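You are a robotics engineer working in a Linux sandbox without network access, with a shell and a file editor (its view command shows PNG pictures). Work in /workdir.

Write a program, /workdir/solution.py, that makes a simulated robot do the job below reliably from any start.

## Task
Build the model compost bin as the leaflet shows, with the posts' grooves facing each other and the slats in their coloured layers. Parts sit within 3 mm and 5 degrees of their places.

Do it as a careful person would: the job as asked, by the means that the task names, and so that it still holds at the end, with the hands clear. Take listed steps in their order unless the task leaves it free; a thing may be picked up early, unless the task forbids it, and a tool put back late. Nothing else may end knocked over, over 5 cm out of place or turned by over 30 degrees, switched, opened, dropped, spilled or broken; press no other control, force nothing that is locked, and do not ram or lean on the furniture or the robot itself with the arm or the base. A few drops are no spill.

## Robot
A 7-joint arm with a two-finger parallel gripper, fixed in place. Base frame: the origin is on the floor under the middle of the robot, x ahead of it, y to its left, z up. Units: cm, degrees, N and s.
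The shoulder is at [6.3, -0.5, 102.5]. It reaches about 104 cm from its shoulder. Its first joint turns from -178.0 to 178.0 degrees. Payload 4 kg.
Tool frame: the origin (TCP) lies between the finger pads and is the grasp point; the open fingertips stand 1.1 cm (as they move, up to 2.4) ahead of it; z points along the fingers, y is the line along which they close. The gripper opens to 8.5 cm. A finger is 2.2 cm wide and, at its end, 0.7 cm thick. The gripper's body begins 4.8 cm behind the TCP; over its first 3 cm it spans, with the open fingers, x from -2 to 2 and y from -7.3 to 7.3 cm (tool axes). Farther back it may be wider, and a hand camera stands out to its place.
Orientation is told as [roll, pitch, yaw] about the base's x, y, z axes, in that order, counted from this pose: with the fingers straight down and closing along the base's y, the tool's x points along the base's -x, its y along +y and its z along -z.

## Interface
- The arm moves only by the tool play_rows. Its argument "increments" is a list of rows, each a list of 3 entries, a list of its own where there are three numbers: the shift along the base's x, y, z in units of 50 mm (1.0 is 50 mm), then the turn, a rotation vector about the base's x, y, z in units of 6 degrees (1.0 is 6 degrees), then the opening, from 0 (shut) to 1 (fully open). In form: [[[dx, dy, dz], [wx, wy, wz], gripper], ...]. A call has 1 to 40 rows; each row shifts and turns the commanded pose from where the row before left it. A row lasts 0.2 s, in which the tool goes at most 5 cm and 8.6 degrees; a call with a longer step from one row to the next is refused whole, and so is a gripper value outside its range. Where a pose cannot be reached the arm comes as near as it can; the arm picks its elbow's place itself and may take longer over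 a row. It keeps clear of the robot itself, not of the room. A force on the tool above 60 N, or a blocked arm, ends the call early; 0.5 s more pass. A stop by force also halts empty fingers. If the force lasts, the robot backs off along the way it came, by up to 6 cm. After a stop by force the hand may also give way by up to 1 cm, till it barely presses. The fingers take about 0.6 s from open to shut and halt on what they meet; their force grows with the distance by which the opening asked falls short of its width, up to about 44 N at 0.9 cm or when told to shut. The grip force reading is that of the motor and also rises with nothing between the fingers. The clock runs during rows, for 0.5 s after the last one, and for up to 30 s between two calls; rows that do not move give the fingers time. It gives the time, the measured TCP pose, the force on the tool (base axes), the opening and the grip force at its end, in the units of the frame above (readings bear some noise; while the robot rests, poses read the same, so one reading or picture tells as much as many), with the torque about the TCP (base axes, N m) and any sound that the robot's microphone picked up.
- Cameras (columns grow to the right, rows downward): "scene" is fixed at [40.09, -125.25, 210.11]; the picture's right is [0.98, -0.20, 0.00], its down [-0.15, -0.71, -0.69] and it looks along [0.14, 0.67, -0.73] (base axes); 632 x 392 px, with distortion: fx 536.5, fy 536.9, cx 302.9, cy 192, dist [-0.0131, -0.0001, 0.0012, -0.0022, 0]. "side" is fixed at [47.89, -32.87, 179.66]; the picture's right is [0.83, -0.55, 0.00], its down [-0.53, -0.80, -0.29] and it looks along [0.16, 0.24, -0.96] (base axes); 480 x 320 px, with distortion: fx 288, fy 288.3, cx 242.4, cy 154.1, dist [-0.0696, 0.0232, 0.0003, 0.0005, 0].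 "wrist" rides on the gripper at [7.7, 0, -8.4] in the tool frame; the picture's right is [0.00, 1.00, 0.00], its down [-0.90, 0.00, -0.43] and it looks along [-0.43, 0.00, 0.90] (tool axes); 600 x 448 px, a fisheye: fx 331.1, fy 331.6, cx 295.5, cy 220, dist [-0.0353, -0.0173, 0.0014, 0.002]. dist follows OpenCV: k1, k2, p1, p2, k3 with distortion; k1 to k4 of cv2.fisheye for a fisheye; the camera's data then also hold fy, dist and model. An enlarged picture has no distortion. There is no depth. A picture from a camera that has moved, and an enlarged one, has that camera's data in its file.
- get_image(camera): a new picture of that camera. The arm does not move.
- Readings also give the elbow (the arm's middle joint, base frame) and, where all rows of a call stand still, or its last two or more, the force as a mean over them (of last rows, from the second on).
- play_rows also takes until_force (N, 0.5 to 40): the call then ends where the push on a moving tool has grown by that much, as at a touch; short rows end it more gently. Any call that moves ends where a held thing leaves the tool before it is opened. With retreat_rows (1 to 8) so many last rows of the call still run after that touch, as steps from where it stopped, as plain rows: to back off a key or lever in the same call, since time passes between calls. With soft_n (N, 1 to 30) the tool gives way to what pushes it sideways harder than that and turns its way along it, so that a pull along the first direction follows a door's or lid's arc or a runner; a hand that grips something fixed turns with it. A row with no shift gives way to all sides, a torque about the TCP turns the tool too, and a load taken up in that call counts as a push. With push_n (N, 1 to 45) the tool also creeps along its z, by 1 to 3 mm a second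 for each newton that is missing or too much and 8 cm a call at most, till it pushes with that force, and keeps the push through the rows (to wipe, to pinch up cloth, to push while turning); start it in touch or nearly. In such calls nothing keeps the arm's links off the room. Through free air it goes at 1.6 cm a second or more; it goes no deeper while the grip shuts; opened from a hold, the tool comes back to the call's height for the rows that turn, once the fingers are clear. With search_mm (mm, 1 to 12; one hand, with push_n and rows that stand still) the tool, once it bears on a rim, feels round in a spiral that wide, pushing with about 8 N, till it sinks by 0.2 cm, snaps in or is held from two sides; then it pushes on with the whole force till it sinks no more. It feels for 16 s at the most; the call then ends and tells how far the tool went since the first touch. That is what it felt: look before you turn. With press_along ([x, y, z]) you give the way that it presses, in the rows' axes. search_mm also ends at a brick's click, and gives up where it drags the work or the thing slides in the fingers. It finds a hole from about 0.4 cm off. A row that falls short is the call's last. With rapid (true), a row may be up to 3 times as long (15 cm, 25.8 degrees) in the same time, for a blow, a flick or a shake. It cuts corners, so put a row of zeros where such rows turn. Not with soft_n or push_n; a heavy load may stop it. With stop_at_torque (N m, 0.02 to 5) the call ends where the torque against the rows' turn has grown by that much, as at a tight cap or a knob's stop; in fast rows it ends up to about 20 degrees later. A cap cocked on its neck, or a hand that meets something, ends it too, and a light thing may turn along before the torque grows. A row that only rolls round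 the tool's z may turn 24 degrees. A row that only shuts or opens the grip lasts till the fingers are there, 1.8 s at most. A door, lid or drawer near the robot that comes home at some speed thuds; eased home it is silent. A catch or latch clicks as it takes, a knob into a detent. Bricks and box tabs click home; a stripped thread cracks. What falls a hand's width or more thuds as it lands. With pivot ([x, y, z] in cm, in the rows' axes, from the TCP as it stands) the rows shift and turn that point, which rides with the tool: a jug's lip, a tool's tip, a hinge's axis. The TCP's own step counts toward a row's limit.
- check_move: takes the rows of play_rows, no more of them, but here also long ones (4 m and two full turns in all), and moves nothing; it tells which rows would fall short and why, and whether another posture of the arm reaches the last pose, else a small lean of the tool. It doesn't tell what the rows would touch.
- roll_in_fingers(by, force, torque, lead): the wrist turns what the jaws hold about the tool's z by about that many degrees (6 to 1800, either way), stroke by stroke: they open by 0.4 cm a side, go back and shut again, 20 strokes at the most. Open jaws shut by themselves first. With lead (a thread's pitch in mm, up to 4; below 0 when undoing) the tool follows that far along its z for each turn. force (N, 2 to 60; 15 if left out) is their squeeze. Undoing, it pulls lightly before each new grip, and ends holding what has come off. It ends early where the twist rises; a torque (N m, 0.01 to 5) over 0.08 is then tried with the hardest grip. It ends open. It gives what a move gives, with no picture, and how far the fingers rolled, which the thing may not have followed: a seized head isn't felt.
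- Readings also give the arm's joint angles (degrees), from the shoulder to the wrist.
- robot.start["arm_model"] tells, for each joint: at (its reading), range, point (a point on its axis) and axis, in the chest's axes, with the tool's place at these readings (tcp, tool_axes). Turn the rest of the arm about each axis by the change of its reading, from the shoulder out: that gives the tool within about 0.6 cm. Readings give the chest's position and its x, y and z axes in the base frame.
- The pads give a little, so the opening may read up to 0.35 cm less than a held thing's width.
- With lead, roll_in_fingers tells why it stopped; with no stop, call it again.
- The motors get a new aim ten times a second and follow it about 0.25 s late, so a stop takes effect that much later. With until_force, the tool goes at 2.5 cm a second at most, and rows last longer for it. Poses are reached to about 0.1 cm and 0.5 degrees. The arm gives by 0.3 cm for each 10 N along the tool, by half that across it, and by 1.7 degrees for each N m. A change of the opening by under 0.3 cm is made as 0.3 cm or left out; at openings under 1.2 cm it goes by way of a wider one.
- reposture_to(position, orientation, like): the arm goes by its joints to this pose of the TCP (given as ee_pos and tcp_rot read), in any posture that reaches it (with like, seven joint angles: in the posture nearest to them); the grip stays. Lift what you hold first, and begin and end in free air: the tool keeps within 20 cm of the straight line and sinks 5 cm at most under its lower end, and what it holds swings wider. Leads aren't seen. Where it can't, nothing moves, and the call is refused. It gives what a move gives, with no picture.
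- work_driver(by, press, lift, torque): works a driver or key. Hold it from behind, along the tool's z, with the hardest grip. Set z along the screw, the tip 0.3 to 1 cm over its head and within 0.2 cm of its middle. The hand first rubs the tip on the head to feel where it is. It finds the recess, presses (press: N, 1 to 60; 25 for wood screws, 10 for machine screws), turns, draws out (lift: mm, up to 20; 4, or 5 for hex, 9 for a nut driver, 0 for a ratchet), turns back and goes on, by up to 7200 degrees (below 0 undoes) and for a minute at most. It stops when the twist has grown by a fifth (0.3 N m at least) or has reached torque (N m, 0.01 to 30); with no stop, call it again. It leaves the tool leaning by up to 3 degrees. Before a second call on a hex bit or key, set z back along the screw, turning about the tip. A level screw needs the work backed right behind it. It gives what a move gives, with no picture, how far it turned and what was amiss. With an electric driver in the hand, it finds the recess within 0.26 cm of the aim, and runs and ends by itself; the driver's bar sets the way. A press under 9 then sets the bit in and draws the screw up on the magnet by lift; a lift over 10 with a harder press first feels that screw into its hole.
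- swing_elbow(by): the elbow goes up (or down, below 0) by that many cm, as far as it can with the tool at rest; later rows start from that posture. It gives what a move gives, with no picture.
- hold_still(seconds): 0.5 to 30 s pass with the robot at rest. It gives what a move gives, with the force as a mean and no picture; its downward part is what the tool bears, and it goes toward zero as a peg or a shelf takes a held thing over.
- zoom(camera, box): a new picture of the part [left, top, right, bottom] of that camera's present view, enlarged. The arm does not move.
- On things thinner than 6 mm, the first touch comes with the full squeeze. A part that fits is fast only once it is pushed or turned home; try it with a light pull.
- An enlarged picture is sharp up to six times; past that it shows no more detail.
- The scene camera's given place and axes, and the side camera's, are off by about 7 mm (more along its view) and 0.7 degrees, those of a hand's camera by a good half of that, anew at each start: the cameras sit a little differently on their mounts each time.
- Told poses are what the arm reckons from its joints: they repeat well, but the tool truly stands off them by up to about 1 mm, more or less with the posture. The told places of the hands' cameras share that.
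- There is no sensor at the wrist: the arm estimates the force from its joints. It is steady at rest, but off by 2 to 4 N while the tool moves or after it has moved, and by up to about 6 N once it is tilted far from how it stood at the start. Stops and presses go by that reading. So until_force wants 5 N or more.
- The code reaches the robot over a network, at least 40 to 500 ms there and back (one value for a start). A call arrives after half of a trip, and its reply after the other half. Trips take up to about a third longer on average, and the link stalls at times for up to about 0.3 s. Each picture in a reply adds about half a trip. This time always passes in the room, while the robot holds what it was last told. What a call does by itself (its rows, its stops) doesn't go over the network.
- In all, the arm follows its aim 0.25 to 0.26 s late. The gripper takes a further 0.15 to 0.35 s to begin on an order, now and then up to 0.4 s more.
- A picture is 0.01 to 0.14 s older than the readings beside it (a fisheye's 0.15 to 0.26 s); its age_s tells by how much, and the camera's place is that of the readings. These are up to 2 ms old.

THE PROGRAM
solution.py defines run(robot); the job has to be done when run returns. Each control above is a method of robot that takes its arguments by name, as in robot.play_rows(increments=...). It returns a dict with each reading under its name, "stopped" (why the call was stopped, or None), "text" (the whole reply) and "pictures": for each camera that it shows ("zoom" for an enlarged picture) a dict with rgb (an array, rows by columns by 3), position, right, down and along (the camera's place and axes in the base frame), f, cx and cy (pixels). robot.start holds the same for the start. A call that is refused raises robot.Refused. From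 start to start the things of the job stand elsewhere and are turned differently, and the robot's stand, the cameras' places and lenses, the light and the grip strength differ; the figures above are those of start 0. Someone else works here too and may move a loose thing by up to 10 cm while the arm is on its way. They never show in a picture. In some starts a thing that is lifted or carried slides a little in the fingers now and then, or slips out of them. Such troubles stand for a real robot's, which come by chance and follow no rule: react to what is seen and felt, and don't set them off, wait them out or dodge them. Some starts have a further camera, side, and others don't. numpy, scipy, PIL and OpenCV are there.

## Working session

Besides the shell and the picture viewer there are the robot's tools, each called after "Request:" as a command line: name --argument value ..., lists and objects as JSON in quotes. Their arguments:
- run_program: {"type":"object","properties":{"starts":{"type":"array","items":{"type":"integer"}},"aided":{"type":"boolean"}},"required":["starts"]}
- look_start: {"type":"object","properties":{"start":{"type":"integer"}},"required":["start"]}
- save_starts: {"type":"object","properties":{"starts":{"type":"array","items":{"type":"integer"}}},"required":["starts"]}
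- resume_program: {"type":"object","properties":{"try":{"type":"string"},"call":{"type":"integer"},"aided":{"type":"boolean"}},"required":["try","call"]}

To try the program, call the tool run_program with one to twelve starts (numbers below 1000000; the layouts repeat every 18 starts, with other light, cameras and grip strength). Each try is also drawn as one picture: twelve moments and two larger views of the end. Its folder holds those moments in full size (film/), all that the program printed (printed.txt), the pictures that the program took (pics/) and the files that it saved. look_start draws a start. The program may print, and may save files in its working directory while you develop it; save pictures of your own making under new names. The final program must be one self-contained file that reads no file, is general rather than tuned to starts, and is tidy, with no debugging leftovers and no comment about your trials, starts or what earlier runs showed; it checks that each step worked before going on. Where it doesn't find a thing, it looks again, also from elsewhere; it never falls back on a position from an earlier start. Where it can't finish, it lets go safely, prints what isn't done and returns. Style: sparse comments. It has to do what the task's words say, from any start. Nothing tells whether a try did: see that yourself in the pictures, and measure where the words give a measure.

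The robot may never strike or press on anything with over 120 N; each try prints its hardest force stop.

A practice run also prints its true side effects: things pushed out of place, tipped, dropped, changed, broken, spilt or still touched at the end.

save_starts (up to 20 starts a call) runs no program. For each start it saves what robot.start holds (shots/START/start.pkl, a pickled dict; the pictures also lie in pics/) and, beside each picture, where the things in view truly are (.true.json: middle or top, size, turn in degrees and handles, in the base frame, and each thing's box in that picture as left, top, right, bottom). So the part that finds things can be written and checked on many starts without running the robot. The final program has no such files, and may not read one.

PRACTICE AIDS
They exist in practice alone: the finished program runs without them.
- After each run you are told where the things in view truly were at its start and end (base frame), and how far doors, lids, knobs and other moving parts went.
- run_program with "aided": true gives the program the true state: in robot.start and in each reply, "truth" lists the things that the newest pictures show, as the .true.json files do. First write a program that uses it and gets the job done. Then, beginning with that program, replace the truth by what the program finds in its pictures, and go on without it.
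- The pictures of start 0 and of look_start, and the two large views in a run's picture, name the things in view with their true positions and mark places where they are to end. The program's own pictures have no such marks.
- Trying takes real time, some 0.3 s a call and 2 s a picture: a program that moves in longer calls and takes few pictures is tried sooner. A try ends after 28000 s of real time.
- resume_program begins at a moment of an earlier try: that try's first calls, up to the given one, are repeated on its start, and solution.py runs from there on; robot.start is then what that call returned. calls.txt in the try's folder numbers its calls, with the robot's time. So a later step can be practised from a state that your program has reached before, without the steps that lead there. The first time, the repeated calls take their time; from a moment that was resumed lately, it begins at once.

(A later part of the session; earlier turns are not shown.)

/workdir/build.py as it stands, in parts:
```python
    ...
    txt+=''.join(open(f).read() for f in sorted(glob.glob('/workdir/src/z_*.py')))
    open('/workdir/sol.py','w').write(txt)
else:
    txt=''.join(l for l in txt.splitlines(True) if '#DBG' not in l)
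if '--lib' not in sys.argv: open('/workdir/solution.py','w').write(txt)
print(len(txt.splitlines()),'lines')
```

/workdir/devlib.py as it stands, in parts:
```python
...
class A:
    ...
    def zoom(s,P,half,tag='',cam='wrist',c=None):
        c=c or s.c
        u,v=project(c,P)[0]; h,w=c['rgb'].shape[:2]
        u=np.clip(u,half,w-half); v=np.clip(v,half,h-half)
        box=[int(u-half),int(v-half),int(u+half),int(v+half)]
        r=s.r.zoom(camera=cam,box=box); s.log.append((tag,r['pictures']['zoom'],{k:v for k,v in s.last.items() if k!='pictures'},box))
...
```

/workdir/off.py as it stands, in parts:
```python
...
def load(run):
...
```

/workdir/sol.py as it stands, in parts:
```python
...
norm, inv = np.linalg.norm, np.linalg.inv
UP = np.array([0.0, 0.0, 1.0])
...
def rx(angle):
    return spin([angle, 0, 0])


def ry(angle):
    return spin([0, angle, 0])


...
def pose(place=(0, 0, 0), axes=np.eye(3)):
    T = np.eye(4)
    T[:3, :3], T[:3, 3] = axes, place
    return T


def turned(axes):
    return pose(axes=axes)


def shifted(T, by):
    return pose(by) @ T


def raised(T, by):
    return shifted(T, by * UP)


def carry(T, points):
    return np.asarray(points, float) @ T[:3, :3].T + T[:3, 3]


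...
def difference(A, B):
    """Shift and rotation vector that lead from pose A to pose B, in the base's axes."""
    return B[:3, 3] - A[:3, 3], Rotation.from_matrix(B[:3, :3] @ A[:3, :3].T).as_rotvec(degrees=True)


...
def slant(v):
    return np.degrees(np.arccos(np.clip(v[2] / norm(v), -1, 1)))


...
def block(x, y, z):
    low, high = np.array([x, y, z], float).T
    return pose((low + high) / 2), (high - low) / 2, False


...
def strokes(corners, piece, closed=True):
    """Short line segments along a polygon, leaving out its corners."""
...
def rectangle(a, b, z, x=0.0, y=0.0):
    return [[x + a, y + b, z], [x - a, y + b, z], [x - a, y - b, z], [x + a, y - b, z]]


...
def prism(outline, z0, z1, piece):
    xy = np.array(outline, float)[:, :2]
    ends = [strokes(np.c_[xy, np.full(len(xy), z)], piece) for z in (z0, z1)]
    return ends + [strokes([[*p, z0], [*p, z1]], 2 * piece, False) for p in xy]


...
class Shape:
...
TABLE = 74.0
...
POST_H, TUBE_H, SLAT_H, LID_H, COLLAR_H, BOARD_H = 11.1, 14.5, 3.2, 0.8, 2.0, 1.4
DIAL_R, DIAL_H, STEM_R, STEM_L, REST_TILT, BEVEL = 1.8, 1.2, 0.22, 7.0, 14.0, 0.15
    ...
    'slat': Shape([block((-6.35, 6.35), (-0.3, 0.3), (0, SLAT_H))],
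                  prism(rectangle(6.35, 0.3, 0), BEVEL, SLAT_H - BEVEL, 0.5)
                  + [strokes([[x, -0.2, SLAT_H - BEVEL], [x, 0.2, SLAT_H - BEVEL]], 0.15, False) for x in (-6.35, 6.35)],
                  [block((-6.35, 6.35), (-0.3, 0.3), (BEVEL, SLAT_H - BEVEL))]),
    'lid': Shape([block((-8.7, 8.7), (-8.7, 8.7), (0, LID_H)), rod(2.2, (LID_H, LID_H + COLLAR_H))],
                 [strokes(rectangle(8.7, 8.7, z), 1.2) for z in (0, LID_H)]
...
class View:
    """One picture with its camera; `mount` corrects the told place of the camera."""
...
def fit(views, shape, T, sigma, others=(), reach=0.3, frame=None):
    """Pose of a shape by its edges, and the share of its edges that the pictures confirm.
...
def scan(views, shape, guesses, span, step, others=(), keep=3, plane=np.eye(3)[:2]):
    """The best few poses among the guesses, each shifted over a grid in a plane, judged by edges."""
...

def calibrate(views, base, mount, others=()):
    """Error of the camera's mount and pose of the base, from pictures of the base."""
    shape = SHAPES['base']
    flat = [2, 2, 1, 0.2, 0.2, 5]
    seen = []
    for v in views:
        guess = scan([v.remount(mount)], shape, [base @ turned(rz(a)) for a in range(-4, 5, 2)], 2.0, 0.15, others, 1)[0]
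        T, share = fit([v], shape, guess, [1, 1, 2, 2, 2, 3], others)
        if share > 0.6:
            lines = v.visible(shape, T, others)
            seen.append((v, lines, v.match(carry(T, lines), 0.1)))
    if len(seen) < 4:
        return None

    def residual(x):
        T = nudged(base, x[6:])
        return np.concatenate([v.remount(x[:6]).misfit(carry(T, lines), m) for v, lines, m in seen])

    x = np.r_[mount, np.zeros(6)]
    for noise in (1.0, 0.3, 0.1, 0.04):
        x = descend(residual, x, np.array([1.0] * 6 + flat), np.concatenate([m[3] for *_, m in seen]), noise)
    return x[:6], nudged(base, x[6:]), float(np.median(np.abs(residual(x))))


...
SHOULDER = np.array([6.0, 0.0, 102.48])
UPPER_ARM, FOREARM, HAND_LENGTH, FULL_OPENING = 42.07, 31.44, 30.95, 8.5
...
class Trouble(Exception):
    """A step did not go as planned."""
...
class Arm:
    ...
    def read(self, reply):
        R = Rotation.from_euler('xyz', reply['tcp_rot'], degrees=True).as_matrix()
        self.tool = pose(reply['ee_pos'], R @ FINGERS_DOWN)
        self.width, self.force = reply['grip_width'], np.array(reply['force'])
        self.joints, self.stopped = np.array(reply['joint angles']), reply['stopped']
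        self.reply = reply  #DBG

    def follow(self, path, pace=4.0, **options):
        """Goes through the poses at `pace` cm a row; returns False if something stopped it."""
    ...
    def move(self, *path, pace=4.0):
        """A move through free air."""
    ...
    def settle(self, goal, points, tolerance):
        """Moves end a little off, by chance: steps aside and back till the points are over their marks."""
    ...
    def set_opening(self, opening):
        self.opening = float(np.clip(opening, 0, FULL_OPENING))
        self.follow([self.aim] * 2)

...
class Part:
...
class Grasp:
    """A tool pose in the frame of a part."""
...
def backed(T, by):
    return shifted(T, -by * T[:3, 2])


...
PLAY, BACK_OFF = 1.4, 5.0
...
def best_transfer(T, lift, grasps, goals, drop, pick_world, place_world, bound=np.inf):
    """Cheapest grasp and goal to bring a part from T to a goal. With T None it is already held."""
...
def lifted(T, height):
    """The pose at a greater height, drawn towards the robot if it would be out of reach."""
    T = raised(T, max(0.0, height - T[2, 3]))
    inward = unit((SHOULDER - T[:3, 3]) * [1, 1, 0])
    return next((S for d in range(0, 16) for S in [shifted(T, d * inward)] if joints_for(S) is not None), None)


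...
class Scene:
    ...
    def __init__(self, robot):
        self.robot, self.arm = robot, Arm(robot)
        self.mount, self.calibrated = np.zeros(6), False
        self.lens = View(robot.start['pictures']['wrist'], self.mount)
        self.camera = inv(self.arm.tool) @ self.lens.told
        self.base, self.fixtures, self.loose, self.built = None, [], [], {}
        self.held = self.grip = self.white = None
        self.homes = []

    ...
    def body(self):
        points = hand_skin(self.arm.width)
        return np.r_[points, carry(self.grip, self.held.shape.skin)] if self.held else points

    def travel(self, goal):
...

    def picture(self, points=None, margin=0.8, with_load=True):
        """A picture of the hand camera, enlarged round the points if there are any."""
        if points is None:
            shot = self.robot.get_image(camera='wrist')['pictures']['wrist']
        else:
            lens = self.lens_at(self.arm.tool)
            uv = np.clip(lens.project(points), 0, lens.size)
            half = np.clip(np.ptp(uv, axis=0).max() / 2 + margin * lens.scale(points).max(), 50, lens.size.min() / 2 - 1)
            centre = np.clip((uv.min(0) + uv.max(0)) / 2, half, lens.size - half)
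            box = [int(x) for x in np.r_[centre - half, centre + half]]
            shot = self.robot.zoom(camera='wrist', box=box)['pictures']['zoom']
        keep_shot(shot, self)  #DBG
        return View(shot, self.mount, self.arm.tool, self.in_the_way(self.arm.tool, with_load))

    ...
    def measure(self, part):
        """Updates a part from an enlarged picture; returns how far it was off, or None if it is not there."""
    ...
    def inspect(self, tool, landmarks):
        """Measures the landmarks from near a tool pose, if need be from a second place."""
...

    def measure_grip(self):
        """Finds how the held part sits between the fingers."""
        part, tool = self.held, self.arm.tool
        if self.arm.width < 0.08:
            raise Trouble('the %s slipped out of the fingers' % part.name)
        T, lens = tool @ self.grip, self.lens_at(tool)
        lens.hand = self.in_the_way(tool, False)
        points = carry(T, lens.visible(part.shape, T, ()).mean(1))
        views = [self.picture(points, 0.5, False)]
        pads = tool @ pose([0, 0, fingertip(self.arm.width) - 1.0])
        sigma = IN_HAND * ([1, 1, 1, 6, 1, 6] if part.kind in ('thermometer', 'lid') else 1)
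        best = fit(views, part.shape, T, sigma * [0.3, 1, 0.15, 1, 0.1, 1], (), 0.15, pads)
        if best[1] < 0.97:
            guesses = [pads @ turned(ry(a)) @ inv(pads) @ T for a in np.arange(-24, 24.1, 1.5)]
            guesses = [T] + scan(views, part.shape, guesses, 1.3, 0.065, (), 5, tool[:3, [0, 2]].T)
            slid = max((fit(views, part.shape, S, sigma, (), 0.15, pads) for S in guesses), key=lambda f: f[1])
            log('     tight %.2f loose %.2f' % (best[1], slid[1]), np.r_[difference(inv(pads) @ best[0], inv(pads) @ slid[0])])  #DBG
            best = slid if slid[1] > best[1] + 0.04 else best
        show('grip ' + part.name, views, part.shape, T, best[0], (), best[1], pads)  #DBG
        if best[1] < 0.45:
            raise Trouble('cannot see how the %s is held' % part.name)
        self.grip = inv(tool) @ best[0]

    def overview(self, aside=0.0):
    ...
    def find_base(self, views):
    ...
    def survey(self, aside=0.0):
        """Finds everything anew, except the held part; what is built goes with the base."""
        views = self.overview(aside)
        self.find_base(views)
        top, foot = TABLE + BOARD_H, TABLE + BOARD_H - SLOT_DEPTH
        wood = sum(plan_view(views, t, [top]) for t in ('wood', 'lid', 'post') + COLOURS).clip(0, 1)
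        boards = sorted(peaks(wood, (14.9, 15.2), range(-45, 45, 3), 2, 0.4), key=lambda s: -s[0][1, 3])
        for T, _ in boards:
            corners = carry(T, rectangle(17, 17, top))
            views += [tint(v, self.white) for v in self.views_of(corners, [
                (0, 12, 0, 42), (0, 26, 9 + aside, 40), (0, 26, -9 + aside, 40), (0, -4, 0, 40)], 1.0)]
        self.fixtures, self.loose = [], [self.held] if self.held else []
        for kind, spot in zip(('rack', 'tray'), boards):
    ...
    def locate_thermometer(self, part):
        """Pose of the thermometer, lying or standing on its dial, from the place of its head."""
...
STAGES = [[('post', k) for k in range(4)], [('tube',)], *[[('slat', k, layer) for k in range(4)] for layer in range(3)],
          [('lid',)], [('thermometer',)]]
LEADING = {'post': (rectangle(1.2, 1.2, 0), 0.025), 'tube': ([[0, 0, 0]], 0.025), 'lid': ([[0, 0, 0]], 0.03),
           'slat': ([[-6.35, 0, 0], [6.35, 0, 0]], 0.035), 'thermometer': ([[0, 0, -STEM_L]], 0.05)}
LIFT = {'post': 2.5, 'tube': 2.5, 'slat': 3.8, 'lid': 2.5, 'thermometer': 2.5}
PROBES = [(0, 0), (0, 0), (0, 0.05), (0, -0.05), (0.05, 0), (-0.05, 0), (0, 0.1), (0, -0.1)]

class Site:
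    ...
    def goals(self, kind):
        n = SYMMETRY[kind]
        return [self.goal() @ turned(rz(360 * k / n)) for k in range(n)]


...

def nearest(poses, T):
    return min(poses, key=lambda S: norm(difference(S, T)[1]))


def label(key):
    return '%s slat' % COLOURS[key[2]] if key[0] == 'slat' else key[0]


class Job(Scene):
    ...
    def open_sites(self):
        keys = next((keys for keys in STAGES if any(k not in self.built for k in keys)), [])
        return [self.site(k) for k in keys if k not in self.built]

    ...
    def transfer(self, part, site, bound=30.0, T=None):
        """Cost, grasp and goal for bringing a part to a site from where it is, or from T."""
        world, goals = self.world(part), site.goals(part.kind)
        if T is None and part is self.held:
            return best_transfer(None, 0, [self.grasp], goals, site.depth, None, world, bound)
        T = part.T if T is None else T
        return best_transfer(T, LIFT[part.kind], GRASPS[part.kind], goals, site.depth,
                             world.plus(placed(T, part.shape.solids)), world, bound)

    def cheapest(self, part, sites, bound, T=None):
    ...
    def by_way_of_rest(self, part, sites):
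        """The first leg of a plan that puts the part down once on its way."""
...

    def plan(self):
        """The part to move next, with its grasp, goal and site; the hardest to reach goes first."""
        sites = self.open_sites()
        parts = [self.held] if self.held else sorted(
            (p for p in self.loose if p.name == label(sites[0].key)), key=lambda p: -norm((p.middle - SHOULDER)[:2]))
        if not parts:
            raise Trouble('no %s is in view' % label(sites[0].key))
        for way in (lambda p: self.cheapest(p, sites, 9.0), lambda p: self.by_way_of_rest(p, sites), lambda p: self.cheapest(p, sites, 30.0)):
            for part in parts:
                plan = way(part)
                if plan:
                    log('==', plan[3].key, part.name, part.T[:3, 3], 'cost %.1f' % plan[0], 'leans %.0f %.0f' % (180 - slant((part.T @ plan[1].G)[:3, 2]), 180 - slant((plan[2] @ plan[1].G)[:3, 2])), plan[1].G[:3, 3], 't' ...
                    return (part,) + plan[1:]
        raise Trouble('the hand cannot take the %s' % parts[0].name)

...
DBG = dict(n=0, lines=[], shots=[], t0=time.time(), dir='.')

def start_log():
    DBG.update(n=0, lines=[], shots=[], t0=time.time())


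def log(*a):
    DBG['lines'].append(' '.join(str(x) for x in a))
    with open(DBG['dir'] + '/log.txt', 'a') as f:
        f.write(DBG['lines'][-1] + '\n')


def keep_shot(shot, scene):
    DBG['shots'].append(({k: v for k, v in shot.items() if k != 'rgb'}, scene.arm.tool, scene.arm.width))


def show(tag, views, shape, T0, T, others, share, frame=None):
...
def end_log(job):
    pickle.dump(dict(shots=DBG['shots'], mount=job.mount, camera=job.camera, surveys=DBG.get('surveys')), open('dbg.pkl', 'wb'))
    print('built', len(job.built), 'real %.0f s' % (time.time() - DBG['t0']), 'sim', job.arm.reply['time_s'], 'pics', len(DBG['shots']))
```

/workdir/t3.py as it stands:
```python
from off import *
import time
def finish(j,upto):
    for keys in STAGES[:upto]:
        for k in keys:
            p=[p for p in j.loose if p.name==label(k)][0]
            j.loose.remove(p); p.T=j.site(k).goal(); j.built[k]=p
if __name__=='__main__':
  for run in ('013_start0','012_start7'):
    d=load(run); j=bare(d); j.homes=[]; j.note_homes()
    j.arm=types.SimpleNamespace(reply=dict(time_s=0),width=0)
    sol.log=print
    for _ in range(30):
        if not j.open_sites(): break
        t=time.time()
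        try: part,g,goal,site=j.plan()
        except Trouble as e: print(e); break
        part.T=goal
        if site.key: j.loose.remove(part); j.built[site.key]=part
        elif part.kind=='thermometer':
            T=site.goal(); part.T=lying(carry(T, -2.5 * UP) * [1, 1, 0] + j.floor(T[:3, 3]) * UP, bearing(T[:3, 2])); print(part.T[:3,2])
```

View /workdir/view/a.png

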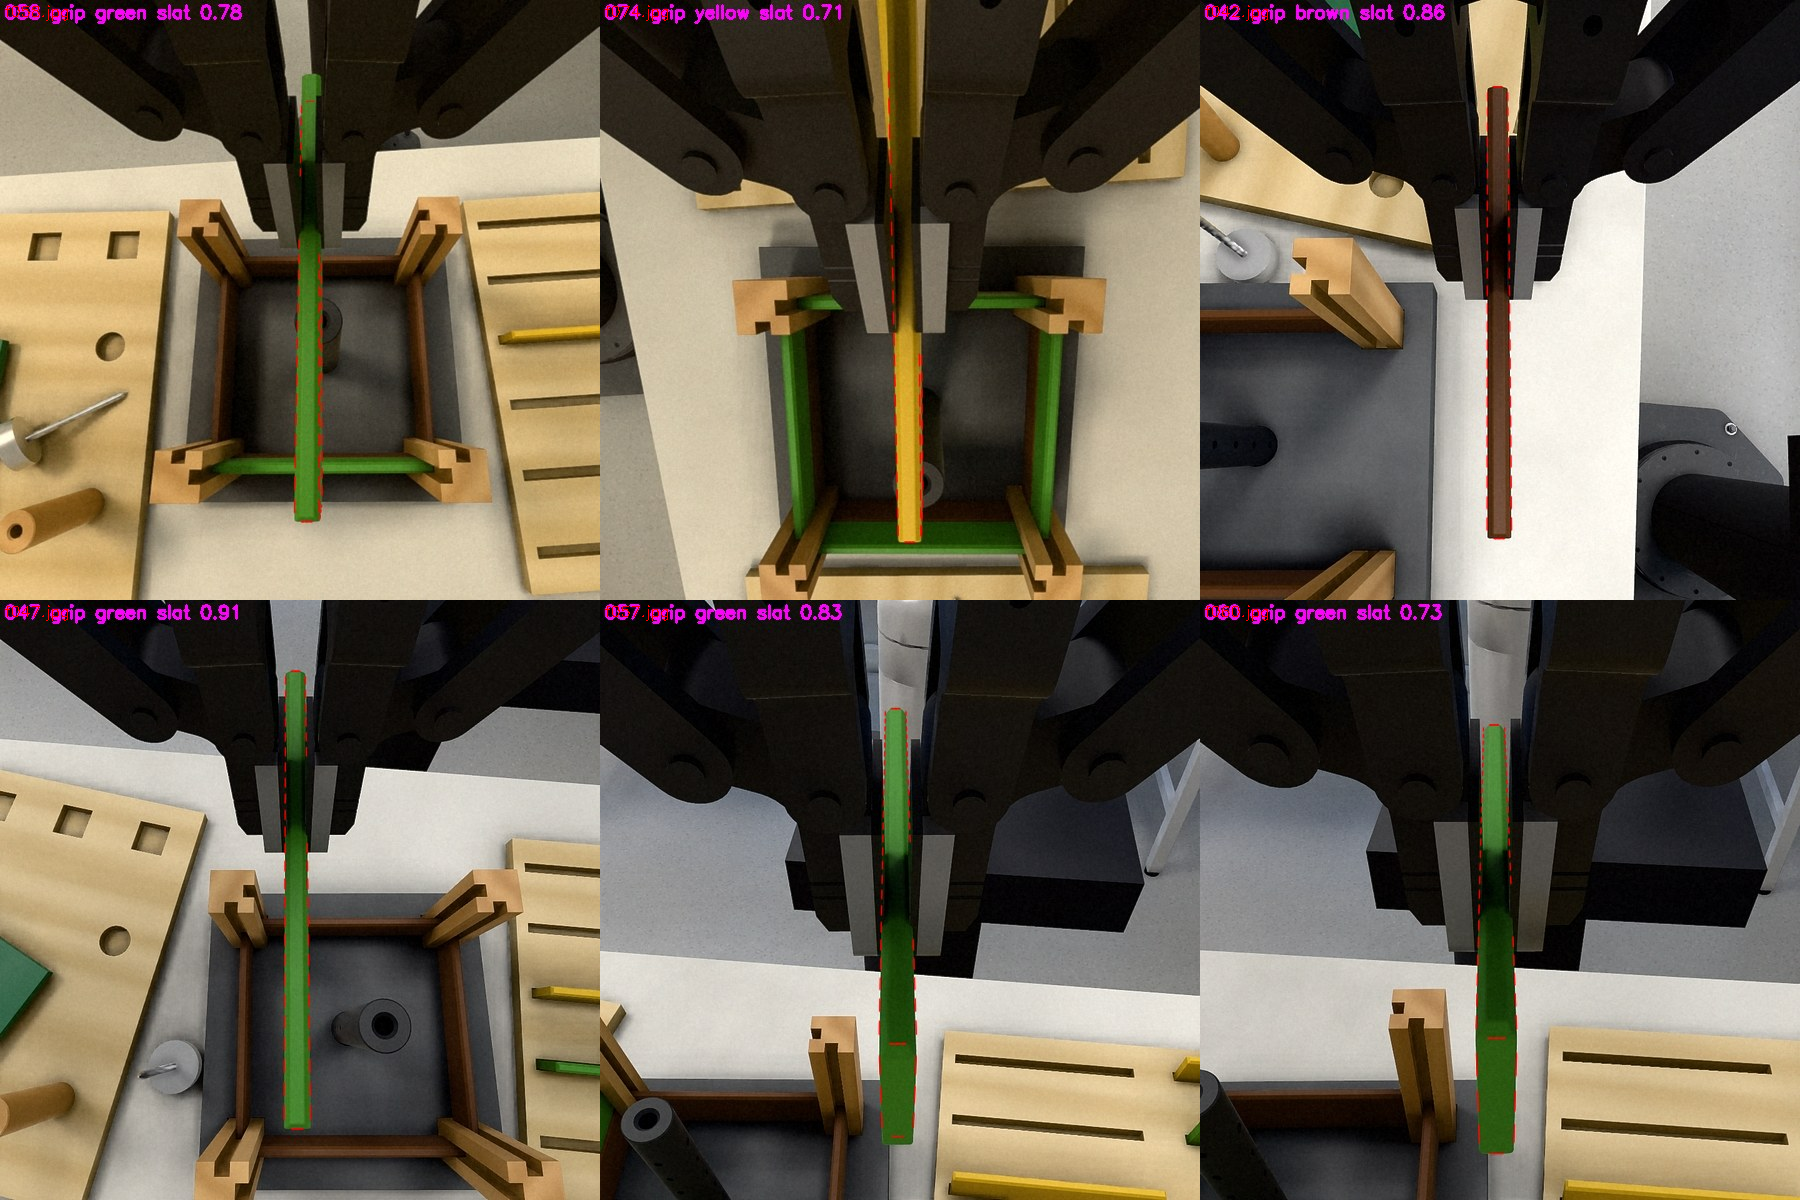

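```bash
cd /workdir && python - <<'EOF'
p='src/a_geom.py'; s=open(p).read()
old=s[s.index("                  prism(rectangle(6.35, 0.3, 0), BEVEL"):s.index("    'lid': Shape(")]
new='''                  [strokes([[-6.3, y, z], [6.3, y, z]], 1.2, False) for y in (-0.3, 0.3) for z in (BEVEL, SLAT_H - BEVEL)]
                  + [strokes([[x, y, 0.2], [x, y, SLAT_H - 0.2]], 1.0, False) for x in (-6.33, 6.33) for y in (-0.3, 0.3)]
                  + [strokes([[x, -0.26, z], [x, 0.26, z]], 0.13, False) for x in (-6.33, 6.33) for z in (0.1, SLAT_H - 0.1)],
                  [block((-6.33, 6.33), (-0.3, 0.3), (BEVEL, SLAT_H - BEVEL))]),
'''
s=s.replace(old,new); open(p,'w').write(s)

p='src/f_scene.py'; s=open(p).read()
old=s[s.index("        best = fit(views, part.shape, T, sigma * [0.3"):s.index("        show('grip '")]
new='''        best = fit_held(views, part.shape, T, sigma, pads)
        keep_grip(part, T, sigma, pads, best[0], self)  #DBG
'''
s=s.replace(old,new)
s=s.replace("""    def picture(self, points=None, margin=0.8, with_load=True):""","""    def picture(self, points=None, margin=0.8, with_load=True):""")
s=s.replace("""            shot = self.robot.zoom(camera='wrist', box=box)['pictures']['zoom']
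""","""            shot = self.robot.zoom(camera='wrist', box=box)['pictures']['zoom']
""")
s=s.replace("""        views = self.overview(aside)
        self.find_base(views)
""","""        if not self.held:
            self.arm.set_opening(FULL_OPENING)
        views = self.overview(aside)
        self.find_base(views)
""")
open(p,'w').write(s)

p='src/b_vision.py'; s=open(p).read()
s=s.replace("""def calibrate(""","""def fit_held(views, shape, T, sigma, pads):
    \"\"\"Pose of a held part: as it was taken, unless a slide along the pads fits clearly better.\"\"\"
    firm = fit(views, shape, T, sigma * [0.3, 1, 0.2, 1, 0.1, 1], (), 0.15, pads)
    if firm[1] > 0.95:
        return firm
    guesses = [pads @ turned(ry(a)) @ inv(pads) @ T for a in np.arange(-18, 18.1, 1.5)]
    guesses = [T] + [S for span in (0.5, 1.4) for S in scan(views, shape, guesses, span, span / 16, (), 3, pads[:3, [0, 2]].T)]

    def merit(found):
        return found[1] - 0.01 * norm(np.r_[difference(np.eye(4), inv(pads) @ found[0] @ inv(T) @ pads)] / sigma * [1, 0, 1, 0, 1, 0]) ** 2

    slid = max((fit(views, shape, S, sigma, (), 0.15, pads) for S in guesses), key=merit)
    log('     tight %.2f loose %.2f' % (firm[1], slid[1]), np.r_[difference(np.eye(4), inv(pads) @ slid[0] @ inv(T) @ pads)])  #DBG
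    return slid if merit(slid) > firm[1] + 0.05 else firm


def calibrate(""")
open(p,'w').write(s)

p='src/g_job.py'; s=open(p).read()
s=s.replace("PROBES = [(0, 0), (0, 0), (0, 0.05), (0, -0.05), (0.05, 0), (-0.05, 0), (0, 0.1), (0, -0.1)]",
"PROBES = [(0, 0), (0, 0), (1, 0), (-1, 0), (0, 0.7), (0, -0.7), (2, 0), (-2, 0)]\nASIDES = (0.0, 5.0, -5.0)")
s=s.replace("""LEADING = {'post': (rectangle(1.2, 1.2, 0), 0.025), 'tube': ([[0, 0, 0]], 0.025), 'lid': ([[0, 0, 0]], 0.03),
           'slat': ([[-6.35, 0, 0], [6.35, 0, 0]], 0.035), 'thermometer': ([[0, 0, -STEM_L]], 0.05)}""",
"""# The points of each part that enter first, and how far they may be off.
LEADING = {'post': (rectangle(1.2, 1.2, 0), 0.08), 'tube': ([[0, 0, 0]], 0.08), 'lid': ([[0, 0, 0]], 0.12),
           'slat': ([[-6.35, 0, 0], [6.35, 0, 0]], 0.18), 'thermometer': ([[0, 0, -STEM_L]], 0.25)}""")
s=s.replace("""        T = part.T if T is None else T
        return best_transfer(""","""        T = handled(part) if T is None else T
        return best_transfer(""")
s=s.replace("""def nearest(""","""def handled(part):
    \"\"\"The pose to take a part in: a far slat is tipped towards the robot within the play of its slot.\"\"\"
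    away = carry(inv(part.T), SHOULDER)[1]
    if part.kind != 'slat' or not part.upright or abs(away) < 69:
        return part.T
    return part.T @ pose(0.55 * UP, rx(-4 * np.sign(away))) @ pose(-0.55 * UP)


def nearest(""")
old=s[s.index("    def plan(self):"):]
new='''    def plan(self, put_down):
        """The part to move next, with its grasp, goal and site; the hardest to reach goes first."""
        sites = self.open_sites()
        parts = [self.held] if self.held else sorted(
            (p for p in self.loose if p.name == label(sites[0].key)), key=lambda p: -norm((p.middle - SHOULDER)[:2]))
        if not parts:
            raise Trouble('no %s is in view' % label(sites[0].key))
        ways = [lambda p: self.cheapest(p, sites, 9.0), lambda p: self.by_way_of_rest(p, sites), lambda p: self.cheapest(p, sites, 30.0)]
        for way in ways[1 if put_down and self.held else 0:]:
            for part in parts:
                plan = way(part)
                if plan:
                    log('==', plan[3].key, part.name, part.T[:3, 3], 'cost %.1f' % plan[0], 'leans %.0f %.0f' % (180 - slant((part.T @ plan[1].G)[:3, 2]), 180 - slant((plan[2] @ plan[1].G)[:3, 2])), plan[1].G[:3, 3], 't', self.arm.reply['time_s'], 'real %.0f' % (time.time() - DBG['t0']), 'call', DBG['calls'])  #DBG
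                    return (part,) + plan[1:]
        raise Trouble('the hand cannot take the %s' % parts[0].name)

    def pick(self, part, grasp):
        """Returns False, with the hand empty, if the part has to be planned for again."""
        arm = self.arm
        arm.set_opening(grasp.width + PLAY)
        if self.inspect(handled(part) @ grasp.G, [part]) > 1.0:
            return False
        seen_from, at = arm.tool, handled(part) @ grasp.G
        self.travel(backed(at, BACK_OFF))
        if norm(difference(seen_from, arm.tool)[0]) > 4:
            known, change = part.T, self.measure(part)
            if change is None:
                raise Trouble('the %s is not where it was' % part.name)
            if change > 0.6:
                return False
            part.T = known
        if not arm.follow([at], 0.5, until_force=12):
            arm.move(backed(at, BACK_OFF))
            raise Trouble('the hand met something on the way to the %s' % part.name)
        arm.set_opening(0)
        log('  closed', arm.width, arm.reply['finger_force'], arm.force, np.r_[difference(at, arm.tool)])  #DBG
        if not max(0.1, grasp.width - 0.45) < arm.width < grasp.width + 0.25:
            arm.set_opening(grasp.width + PLAY)
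            arm.move(backed(at, BACK_OFF))
            raise Trouble('the fingers missed the %s' % part.name)
        self.held, self.grip = part, pose(carry(inv(arm.tool), at[:3, 3]) * [1, 0, 1]) @ inv(grasp.G)
        way_out = handled(part)[:3, 2] if part.upright else UP
        if not arm.follow([shifted(arm.aim, LIFT[part.kind] * way_out)], 0.5, until_force=25):
            arm.set_opening(grasp.width + PLAY)
            self.held = None
            raise Trouble('the %s did not come up with the hand' % part.name)
        return True

    def lower(self, goal, depth):
        """Feels the held part in through the mouth and down; returns how high over its seat it stopped."""
        arm = self.arm
        sag = arm.tool[2, 3] - arm.aim[2, 3]

        def height(tool):
            return (tool @ self.grip)[2, 3] - goal[2, 3]

        for level in [*np.arange(depth - 0.45, 0.5, -1.6), -0.25]:
            free = arm.follow([raised(arm.aim, level - height(arm.aim) - sag)], 0.3, until_force=14)
            log('    h %.2f' % level, np.r_[difference(arm.aim, arm.tool)], arm.force, arm.reply['wrist_torque'])  #DBG
            self.check_hold()
            if not free or height(arm.tool) - level > 0.22:
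                break
        return height(arm.tool)

    def insert(self, site, goal):
        arm, part = self.arm, self.held
        points, play = LEADING[part.kind]
        for probe in PROBES:
            if site.landmarks:
                self.inspect(raised(goal, site.depth) @ inv(self.grip), site.landmarks)
            else:
                self.travel(raised(goal, 4) @ inv(self.grip))
            self.measure_grip()
            goal = nearest(site.goals(part.kind), goal)
            above = raised(goal @ pose([*play * np.array(probe), 0]), site.depth + 0.8) @ inv(self.grip)
            self.travel(above)
            if site.landmarks:
                arm.settle(above, carry(self.grip, points), 0.3 * play)
            short = self.lower(goal, site.depth)
            log('  lowered to %.2f' % short, probe)  #DBG
            if short < np.clip(0.4 * site.depth, 0.4, 0.9):
                return goal
            arm.follow([raised(arm.aim, above[2, 3] + 1.0 - arm.aim[2, 3])], 0.6)
        raise Trouble('the %s does not go in' % part.name)

    def release(self, T, rise):
        arm = self.arm
        arm.follow([raised(arm.aim, max(0.0, arm.tool[2, 3] - arm.aim[2, 3] - 0.05))])
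        arm.set_opening(arm.width + 1.0)
        self.held.T, self.held = T, None
        arm.move(raised(arm.aim, rise), pace=1.5)

    def step(self, put_down):
        """Moves one part to its place, or to a rest on the way there."""
        part, grasp, goal, site = self.plan(put_down)
        if self.held or self.pick(part, grasp):
            goal = self.insert(site, goal)
            tool = self.arm.tool
            self.release(goal, site.depth + 1.5 if part.kind == 'slat' else 4)
            if site.key:
                self.loose.remove(part)
                self.built[site.key] = part
            if part.kind == 'thermometer' and not site.key:
                if not self.locate_thermometer(part):
                    raise Trouble('the thermometer is not where it was laid')
            else:
                self.inspect(tool, [part])
            log('  placed', np.r_[difference(goal, part.T)])  #DBG

    def withdraw(self):
        """Raises the hand clear of everything."""
        arm = self.arm
        if self.held and arm.width < 0.1:
            self.held = None
        low = carry(arm.aim, self.body())[:, 2].min()
        above = lifted(arm.aim, arm.aim[2, 3] + TABLE + 20 - low)
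        arm.follow([raised(arm.aim, 2.0)] + ([] if above is None else [above]), 2.0, until_force=25)

    def build(self):
        setbacks, stale = 0, True
        stale = restore(self)  #DBG
        while len(self.built) < sum(map(len, STAGES)):
            done = len(self.built)
            save_state(self)  #DBG
            try:
                if stale and not (self.held and self.held.kind == 'lid'):
                    self.survey(ASIDES[max(0, setbacks - 1) % 3])
                    stale = False
                self.step(stale or setbacks % 2 == 0 and setbacks > 0)
                setbacks = 0 if len(self.built) > done else setbacks
            except Trouble as trouble:
                log('TROUBLE', trouble, 't', self.arm.reply['time_s'], 'call', DBG['calls'], self.arm.tool[:3, 3])  #DBG
                print('trouble:', trouble)  #DBG
                setbacks, stale = setbacks + 1, True
                if setbacks > MAX_SETBACKS:
                    raise
                self.withdraw()
        self.withdraw()


def run(robot):
    robot = start_log(robot)  #DBG
    job = Job(robot)
    try:
        job.build()
    except Trouble as trouble:
        print('Not done:', trouble)
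    finally:  #DBG
        end_log(job)  #DBG
'''
s=s.replace(old,new)
s=s.replace("ASIDES = (0.0, 5.0, -5.0)","ASIDES, MAX_SETBACKS = (0.0, 5.0, -5.0), 2")
s=s.replace("[self.grasp], goals","[Grasp(inv(self.grip), self.arm.width, 0.0)], goals")
open(p,'w').write(s)

p='src/f_scene.py'; s=open(p).read()
s=s.replace("""    def measure_grip(self):
        \"\"\"Finds how the held part sits between the fingers.\"\"\"
        part, tool = self.held, self.arm.tool
        if self.arm.width < 0.08:
            raise Trouble('the %s slipped out of the fingers' % part.name)
""","""    def check_hold(self):
        if self.arm.width < 0.1:
            raise Trouble('the %s slipped out of the fingers' % self.held.name)

    def measure_grip(self):
        \"\"\"Finds how the held part sits between the fingers.\"\"\"
        part, tool = self.held, self.arm.tool
        self.check_hold()
""")
s=s.replace("View(robot.start['pictures']['wrist'], self.mount)","View(robot.get_image(camera='wrist')['pictures']['wrist'], self.mount)\n        keep_shot(robot.last['pictures']['wrist'], self)  #DBG")
open(p,'w').write(s)

p='src/z_dbg.py'; s=open(p).read()
old=s[s.index("def start_log():"):s.index("def log(")]
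new='''RESUME = None
DBG['calls'] = 0


class Counted:
    def __init__(self, robot):
        self.robot, self.start, self.Refused, self.last = robot, robot.start, robot.Refused, None

    def __getattr__(self, name):
        def call(**k):
            t = time.time()
            self.last = getattr(self.robot, name)(**k)
            DBG['calls'] += 1
            DBG['wait'] = DBG.get('wait', 0) + time.time() - t
            return self.last
        return call


def start_log(robot):
    DBG.update(n=0, lines=[], shots=[], grips=[], states={}, t0=time.time(), calls=0)
    return Counted(robot)


def save_state(job):
    def pack(p):
        return (p.kind, p.colour, p.T)
    if job.base and not job.held:
        DBG['states'][DBG['calls']] = dict(base=pack(job.base), fixtures=list(map(pack, job.fixtures)), loose=list(map(pack, job.loose)),
                                           built={k: pack(p) for k, p in job.built.items()}, homes=list(job.homes), mount=job.mount, white=job.white)


def unpack_state(job, st):
    def part(t):
        return Part(t[0], t[2], t[1])
    job.base, job.fixtures, job.loose = part(st['base']), list(map(part, st['fixtures'])), list(map(part, st['loose']))
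    job.built = {k: part(t) for k, t in st['built'].items()}
    job.homes, job.mount, job.white, job.calibrated = st['homes'], st['mount'], st['white'], True


def restore(job):
    if RESUME is None:
        return True
    import base64
    st, stale = pickle.loads(base64.b64decode(RESUME))
    unpack_state(job, st)
    job.arm.opening = job.arm.width
    return stale


def keep_grip(part, T, sigma, pads, found, scene):
    truth = [t for t in (scene.robot.last.get('truth') or []) if norm(np.array(t.get('centre', t.get('middle', [0, 0, 0]))) - carry(T, part.shape.middle)) < 2.5]
    DBG['grips'].append(dict(shot=len(DBG['shots']) - 1, kind=part.kind, T=T, sigma=sigma, pads=pads, found=found, truth=truth))
    if truth:
        c = np.array(truth[0].get('centre', truth[0].get('middle')))
        log('     truth - prior', pads[:3, :3].T @ (c - carry(T, part.shape.middle)), 'truth - found', pads[:3, :3].T @ (c - carry(found, part.shape.middle)), {k: v for k, v in truth[0].items() if k not in ('name', 'centre', 'box', 'middle')})


'''
s=s.replace(old,new)
s=s.replace("surveys=DBG.get('surveys'))","surveys=DBG.get('surveys'), grips=DBG['grips'], states=DBG['states'])")
s=s.replace("'sim', job","'waiting %.0f' % DBG['wait'], 'sim', job")
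open(p,'w').write(s)
EOF
python - <<'EOF'
s=open('/workdir/build.py').read()
s=s.replace("    open('/workdir/sol.py','w').write(txt)\n","""    open('/workdir/sol.py','w').write(txt)
    if '--resume' in sys.argv:
        import pickle,base64
        run,call=sys.argv[sys.argv.index('--resume')+1:][:2]
        st=pickle.load(open(f'/workdir/runs/{run}/dbg.pkl','rb'))['states']
        k=max(c for c in st if c<=int(call)); print('state of call',k,'built',len(st[k]['built']))
        txt=txt.replace('RESUME = None','RESUME = %r'%base64.b64encode(pickle.dumps((st[k],'--stale' in sys.argv))))
""")
open('/workdir/build.py','w').write(s)
EOF
python build.py; python - <<'EOF'
import json,glob
f=glob.glob('/workdir/shots/0/pics/*wrist*.true.json')[0]
d=json.load(open(f)); print({k:v for k,v in d.items() if k!='things'}); print(d['things'][:2])
EOF
sed -i 's/j.plan()/j.plan(False)/; s/for run in (.*/for run in sys.argv[1:]:/; s/^import time/import time,sys/' t3.py; python t3.py 014_start14 | cut -c1-110
```

```text
1541 lines
{'time_s': 0.0}
[{'name': 'compost bin base', 'centre': [64.1, -9.5, 75.1], 'size': [20.0, 20.0, 2.2], 'yaw': -94.0, 'tilt': 0, 'foot_top_z': [74.0, 76.2], 'box': [5, 234, 129, 355]}, {'name': 'brown slat', 'centre': [73.5, 11.0, 76.0], 'size': [12.7, 0.6, 3.2], 'yaw': -90.0, 'tilt': 0, 'foot_top_z': [74.4, 77.6], 'box': [184, 351, 225, 369]}]
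== ('post', 0) post [ 52.62 -57.17  74.51] cost 0.2 leans 10 10 [ 0.    0.24 10.97] t 0 real 0 call 0
== ('post', 1) post [ 52.68 -50.36  74.5 ] cost 0.2 leans 10 10 [ 0.24 -0.   10.97] t 0 real 0 call 0
== ('post', 2) post [ 52.71 -43.58  74.49] cost 0.0 leans 0 0 [ 0.    0.   10.99] t 0 real 0 call 0
== ('post', 3) post [ 52.75 -36.74  74.48] cost 0.0 leans 0 0 [ 0.    0.   10.99] t 0 real 0 call 0
== ('tube',) tube [ 61.56 -36.84  74.53] cost 0.0 leans 0 0 [ 0.   0.  14.4] t 0 real 1 call 0
== ('slat', 0, 0) brown slat [78.57  1.07 74.47] cost 1.6 leans 15 15 [-1.37  0.    4.37] t 0 real 5 call 0
== ('slat', 1, 0) brown slat [73.57  1.06 74.46] cost 1.2 leans 15 15 [-1.37  0.    4.07] t 0 real 8 call 0
== ('slat', 2, 0) brown slat [58.52  1.04 74.44] cost 1.4 leans 15 15 [ 1.37 -0.    4.07] t 0 real 11 call 0
== ('slat', 3, 0) brown slat [53.5   1.04 74.43] cost 1.4 leans 15 15 [-1.37  0.    4.37] t 0 real 15 call 0
== ('slat', 0, 1) green slat [68.52 16.75 74.49] cost 1.1 leans 15 15 [ 1.37 -0.    4.07] t 0 real 17 call 0
== ('slat', 1, 1) green slat [68.54  1.04 74.48] cost 1.1 leans 15 15 [ 1.37 -0.    4.07] t 0 real 20 call 0
== ('slat', 2, 1) green slat [63.52 16.75 74.51] cost 1.0 leans 15 15 [-1.37  0.    4.07] t 0 real 22 call 0
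== ('slat', 3, 1) green slat [58.49 16.77 74.46] cost 1.1 leans 10 10 [ 2.25 -0.    4.1 ] t 0 real 25 call 0
== ('slat', 0, 2) yellow slat [78.56 16.8  74.45] cost 1.2 leans 10 10 [-0.75  0.    4.4 ] t 0 real 26 call 0
== ('slat', 1, 2) yellow slat [73.56 16.8  74.38] cost 0.4 leans 5 5 [-0.12  0.    4.11] t 0 real 26 call 0
== ('slat', 2, 2) yellow slat [63.54  1.02 74.39] cost 0.3 leans 0 0 [0.   0.   4.12] t 0 real 27 call 0
== ('slat', 3, 2) yellow slat [53.49 16.78 74.43] cost 0.3 leans 0 0 [0.   0.   4.12] t 0 real 28 call 0
== ('lid',) lid [ 69.69 -53.37  75.69] cost 2.1 leans 20 20 [-0.29  0.29  3.46] t 0 real 28 call 0
the hand cannot take the thermometer
```

```bash
cd /workdir && ls && wc -l src/*.py && ls runs | tail -20
```

```text
ba.py
ba2.py
build.py
cal.pkl
col.py
data.py
devlib.py
dump.py
exp1.py
mont.py
montage.py
off.py
pics
runs
shots
sol.py
solution.py
src
start0
summ.py
t1.py
t2.py
t3.py
t_cal.py
t_det.py
t_lat.py
t_ortho.py
t_plan.py
t_th.py
view
vis0.py
  231 src/a_geom.py
  193 src/b_vision.py
   83 src/c_detect.py
  156 src/d_arm.py
  128 src/e_plan.py
  346 src/f_scene.py
  286 src/g_job.py
  118 src/z_dbg.py
 1541 total
006_start23
006_start24
006_start25
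006_start26
006_start27
006_start31
006_start33
006_start35
007_start0
008_start0
009_start0
010_start0
011_start0
012_start0
012_start7
013_start0
014_start0
014_start14
014_start3
014_start7
```

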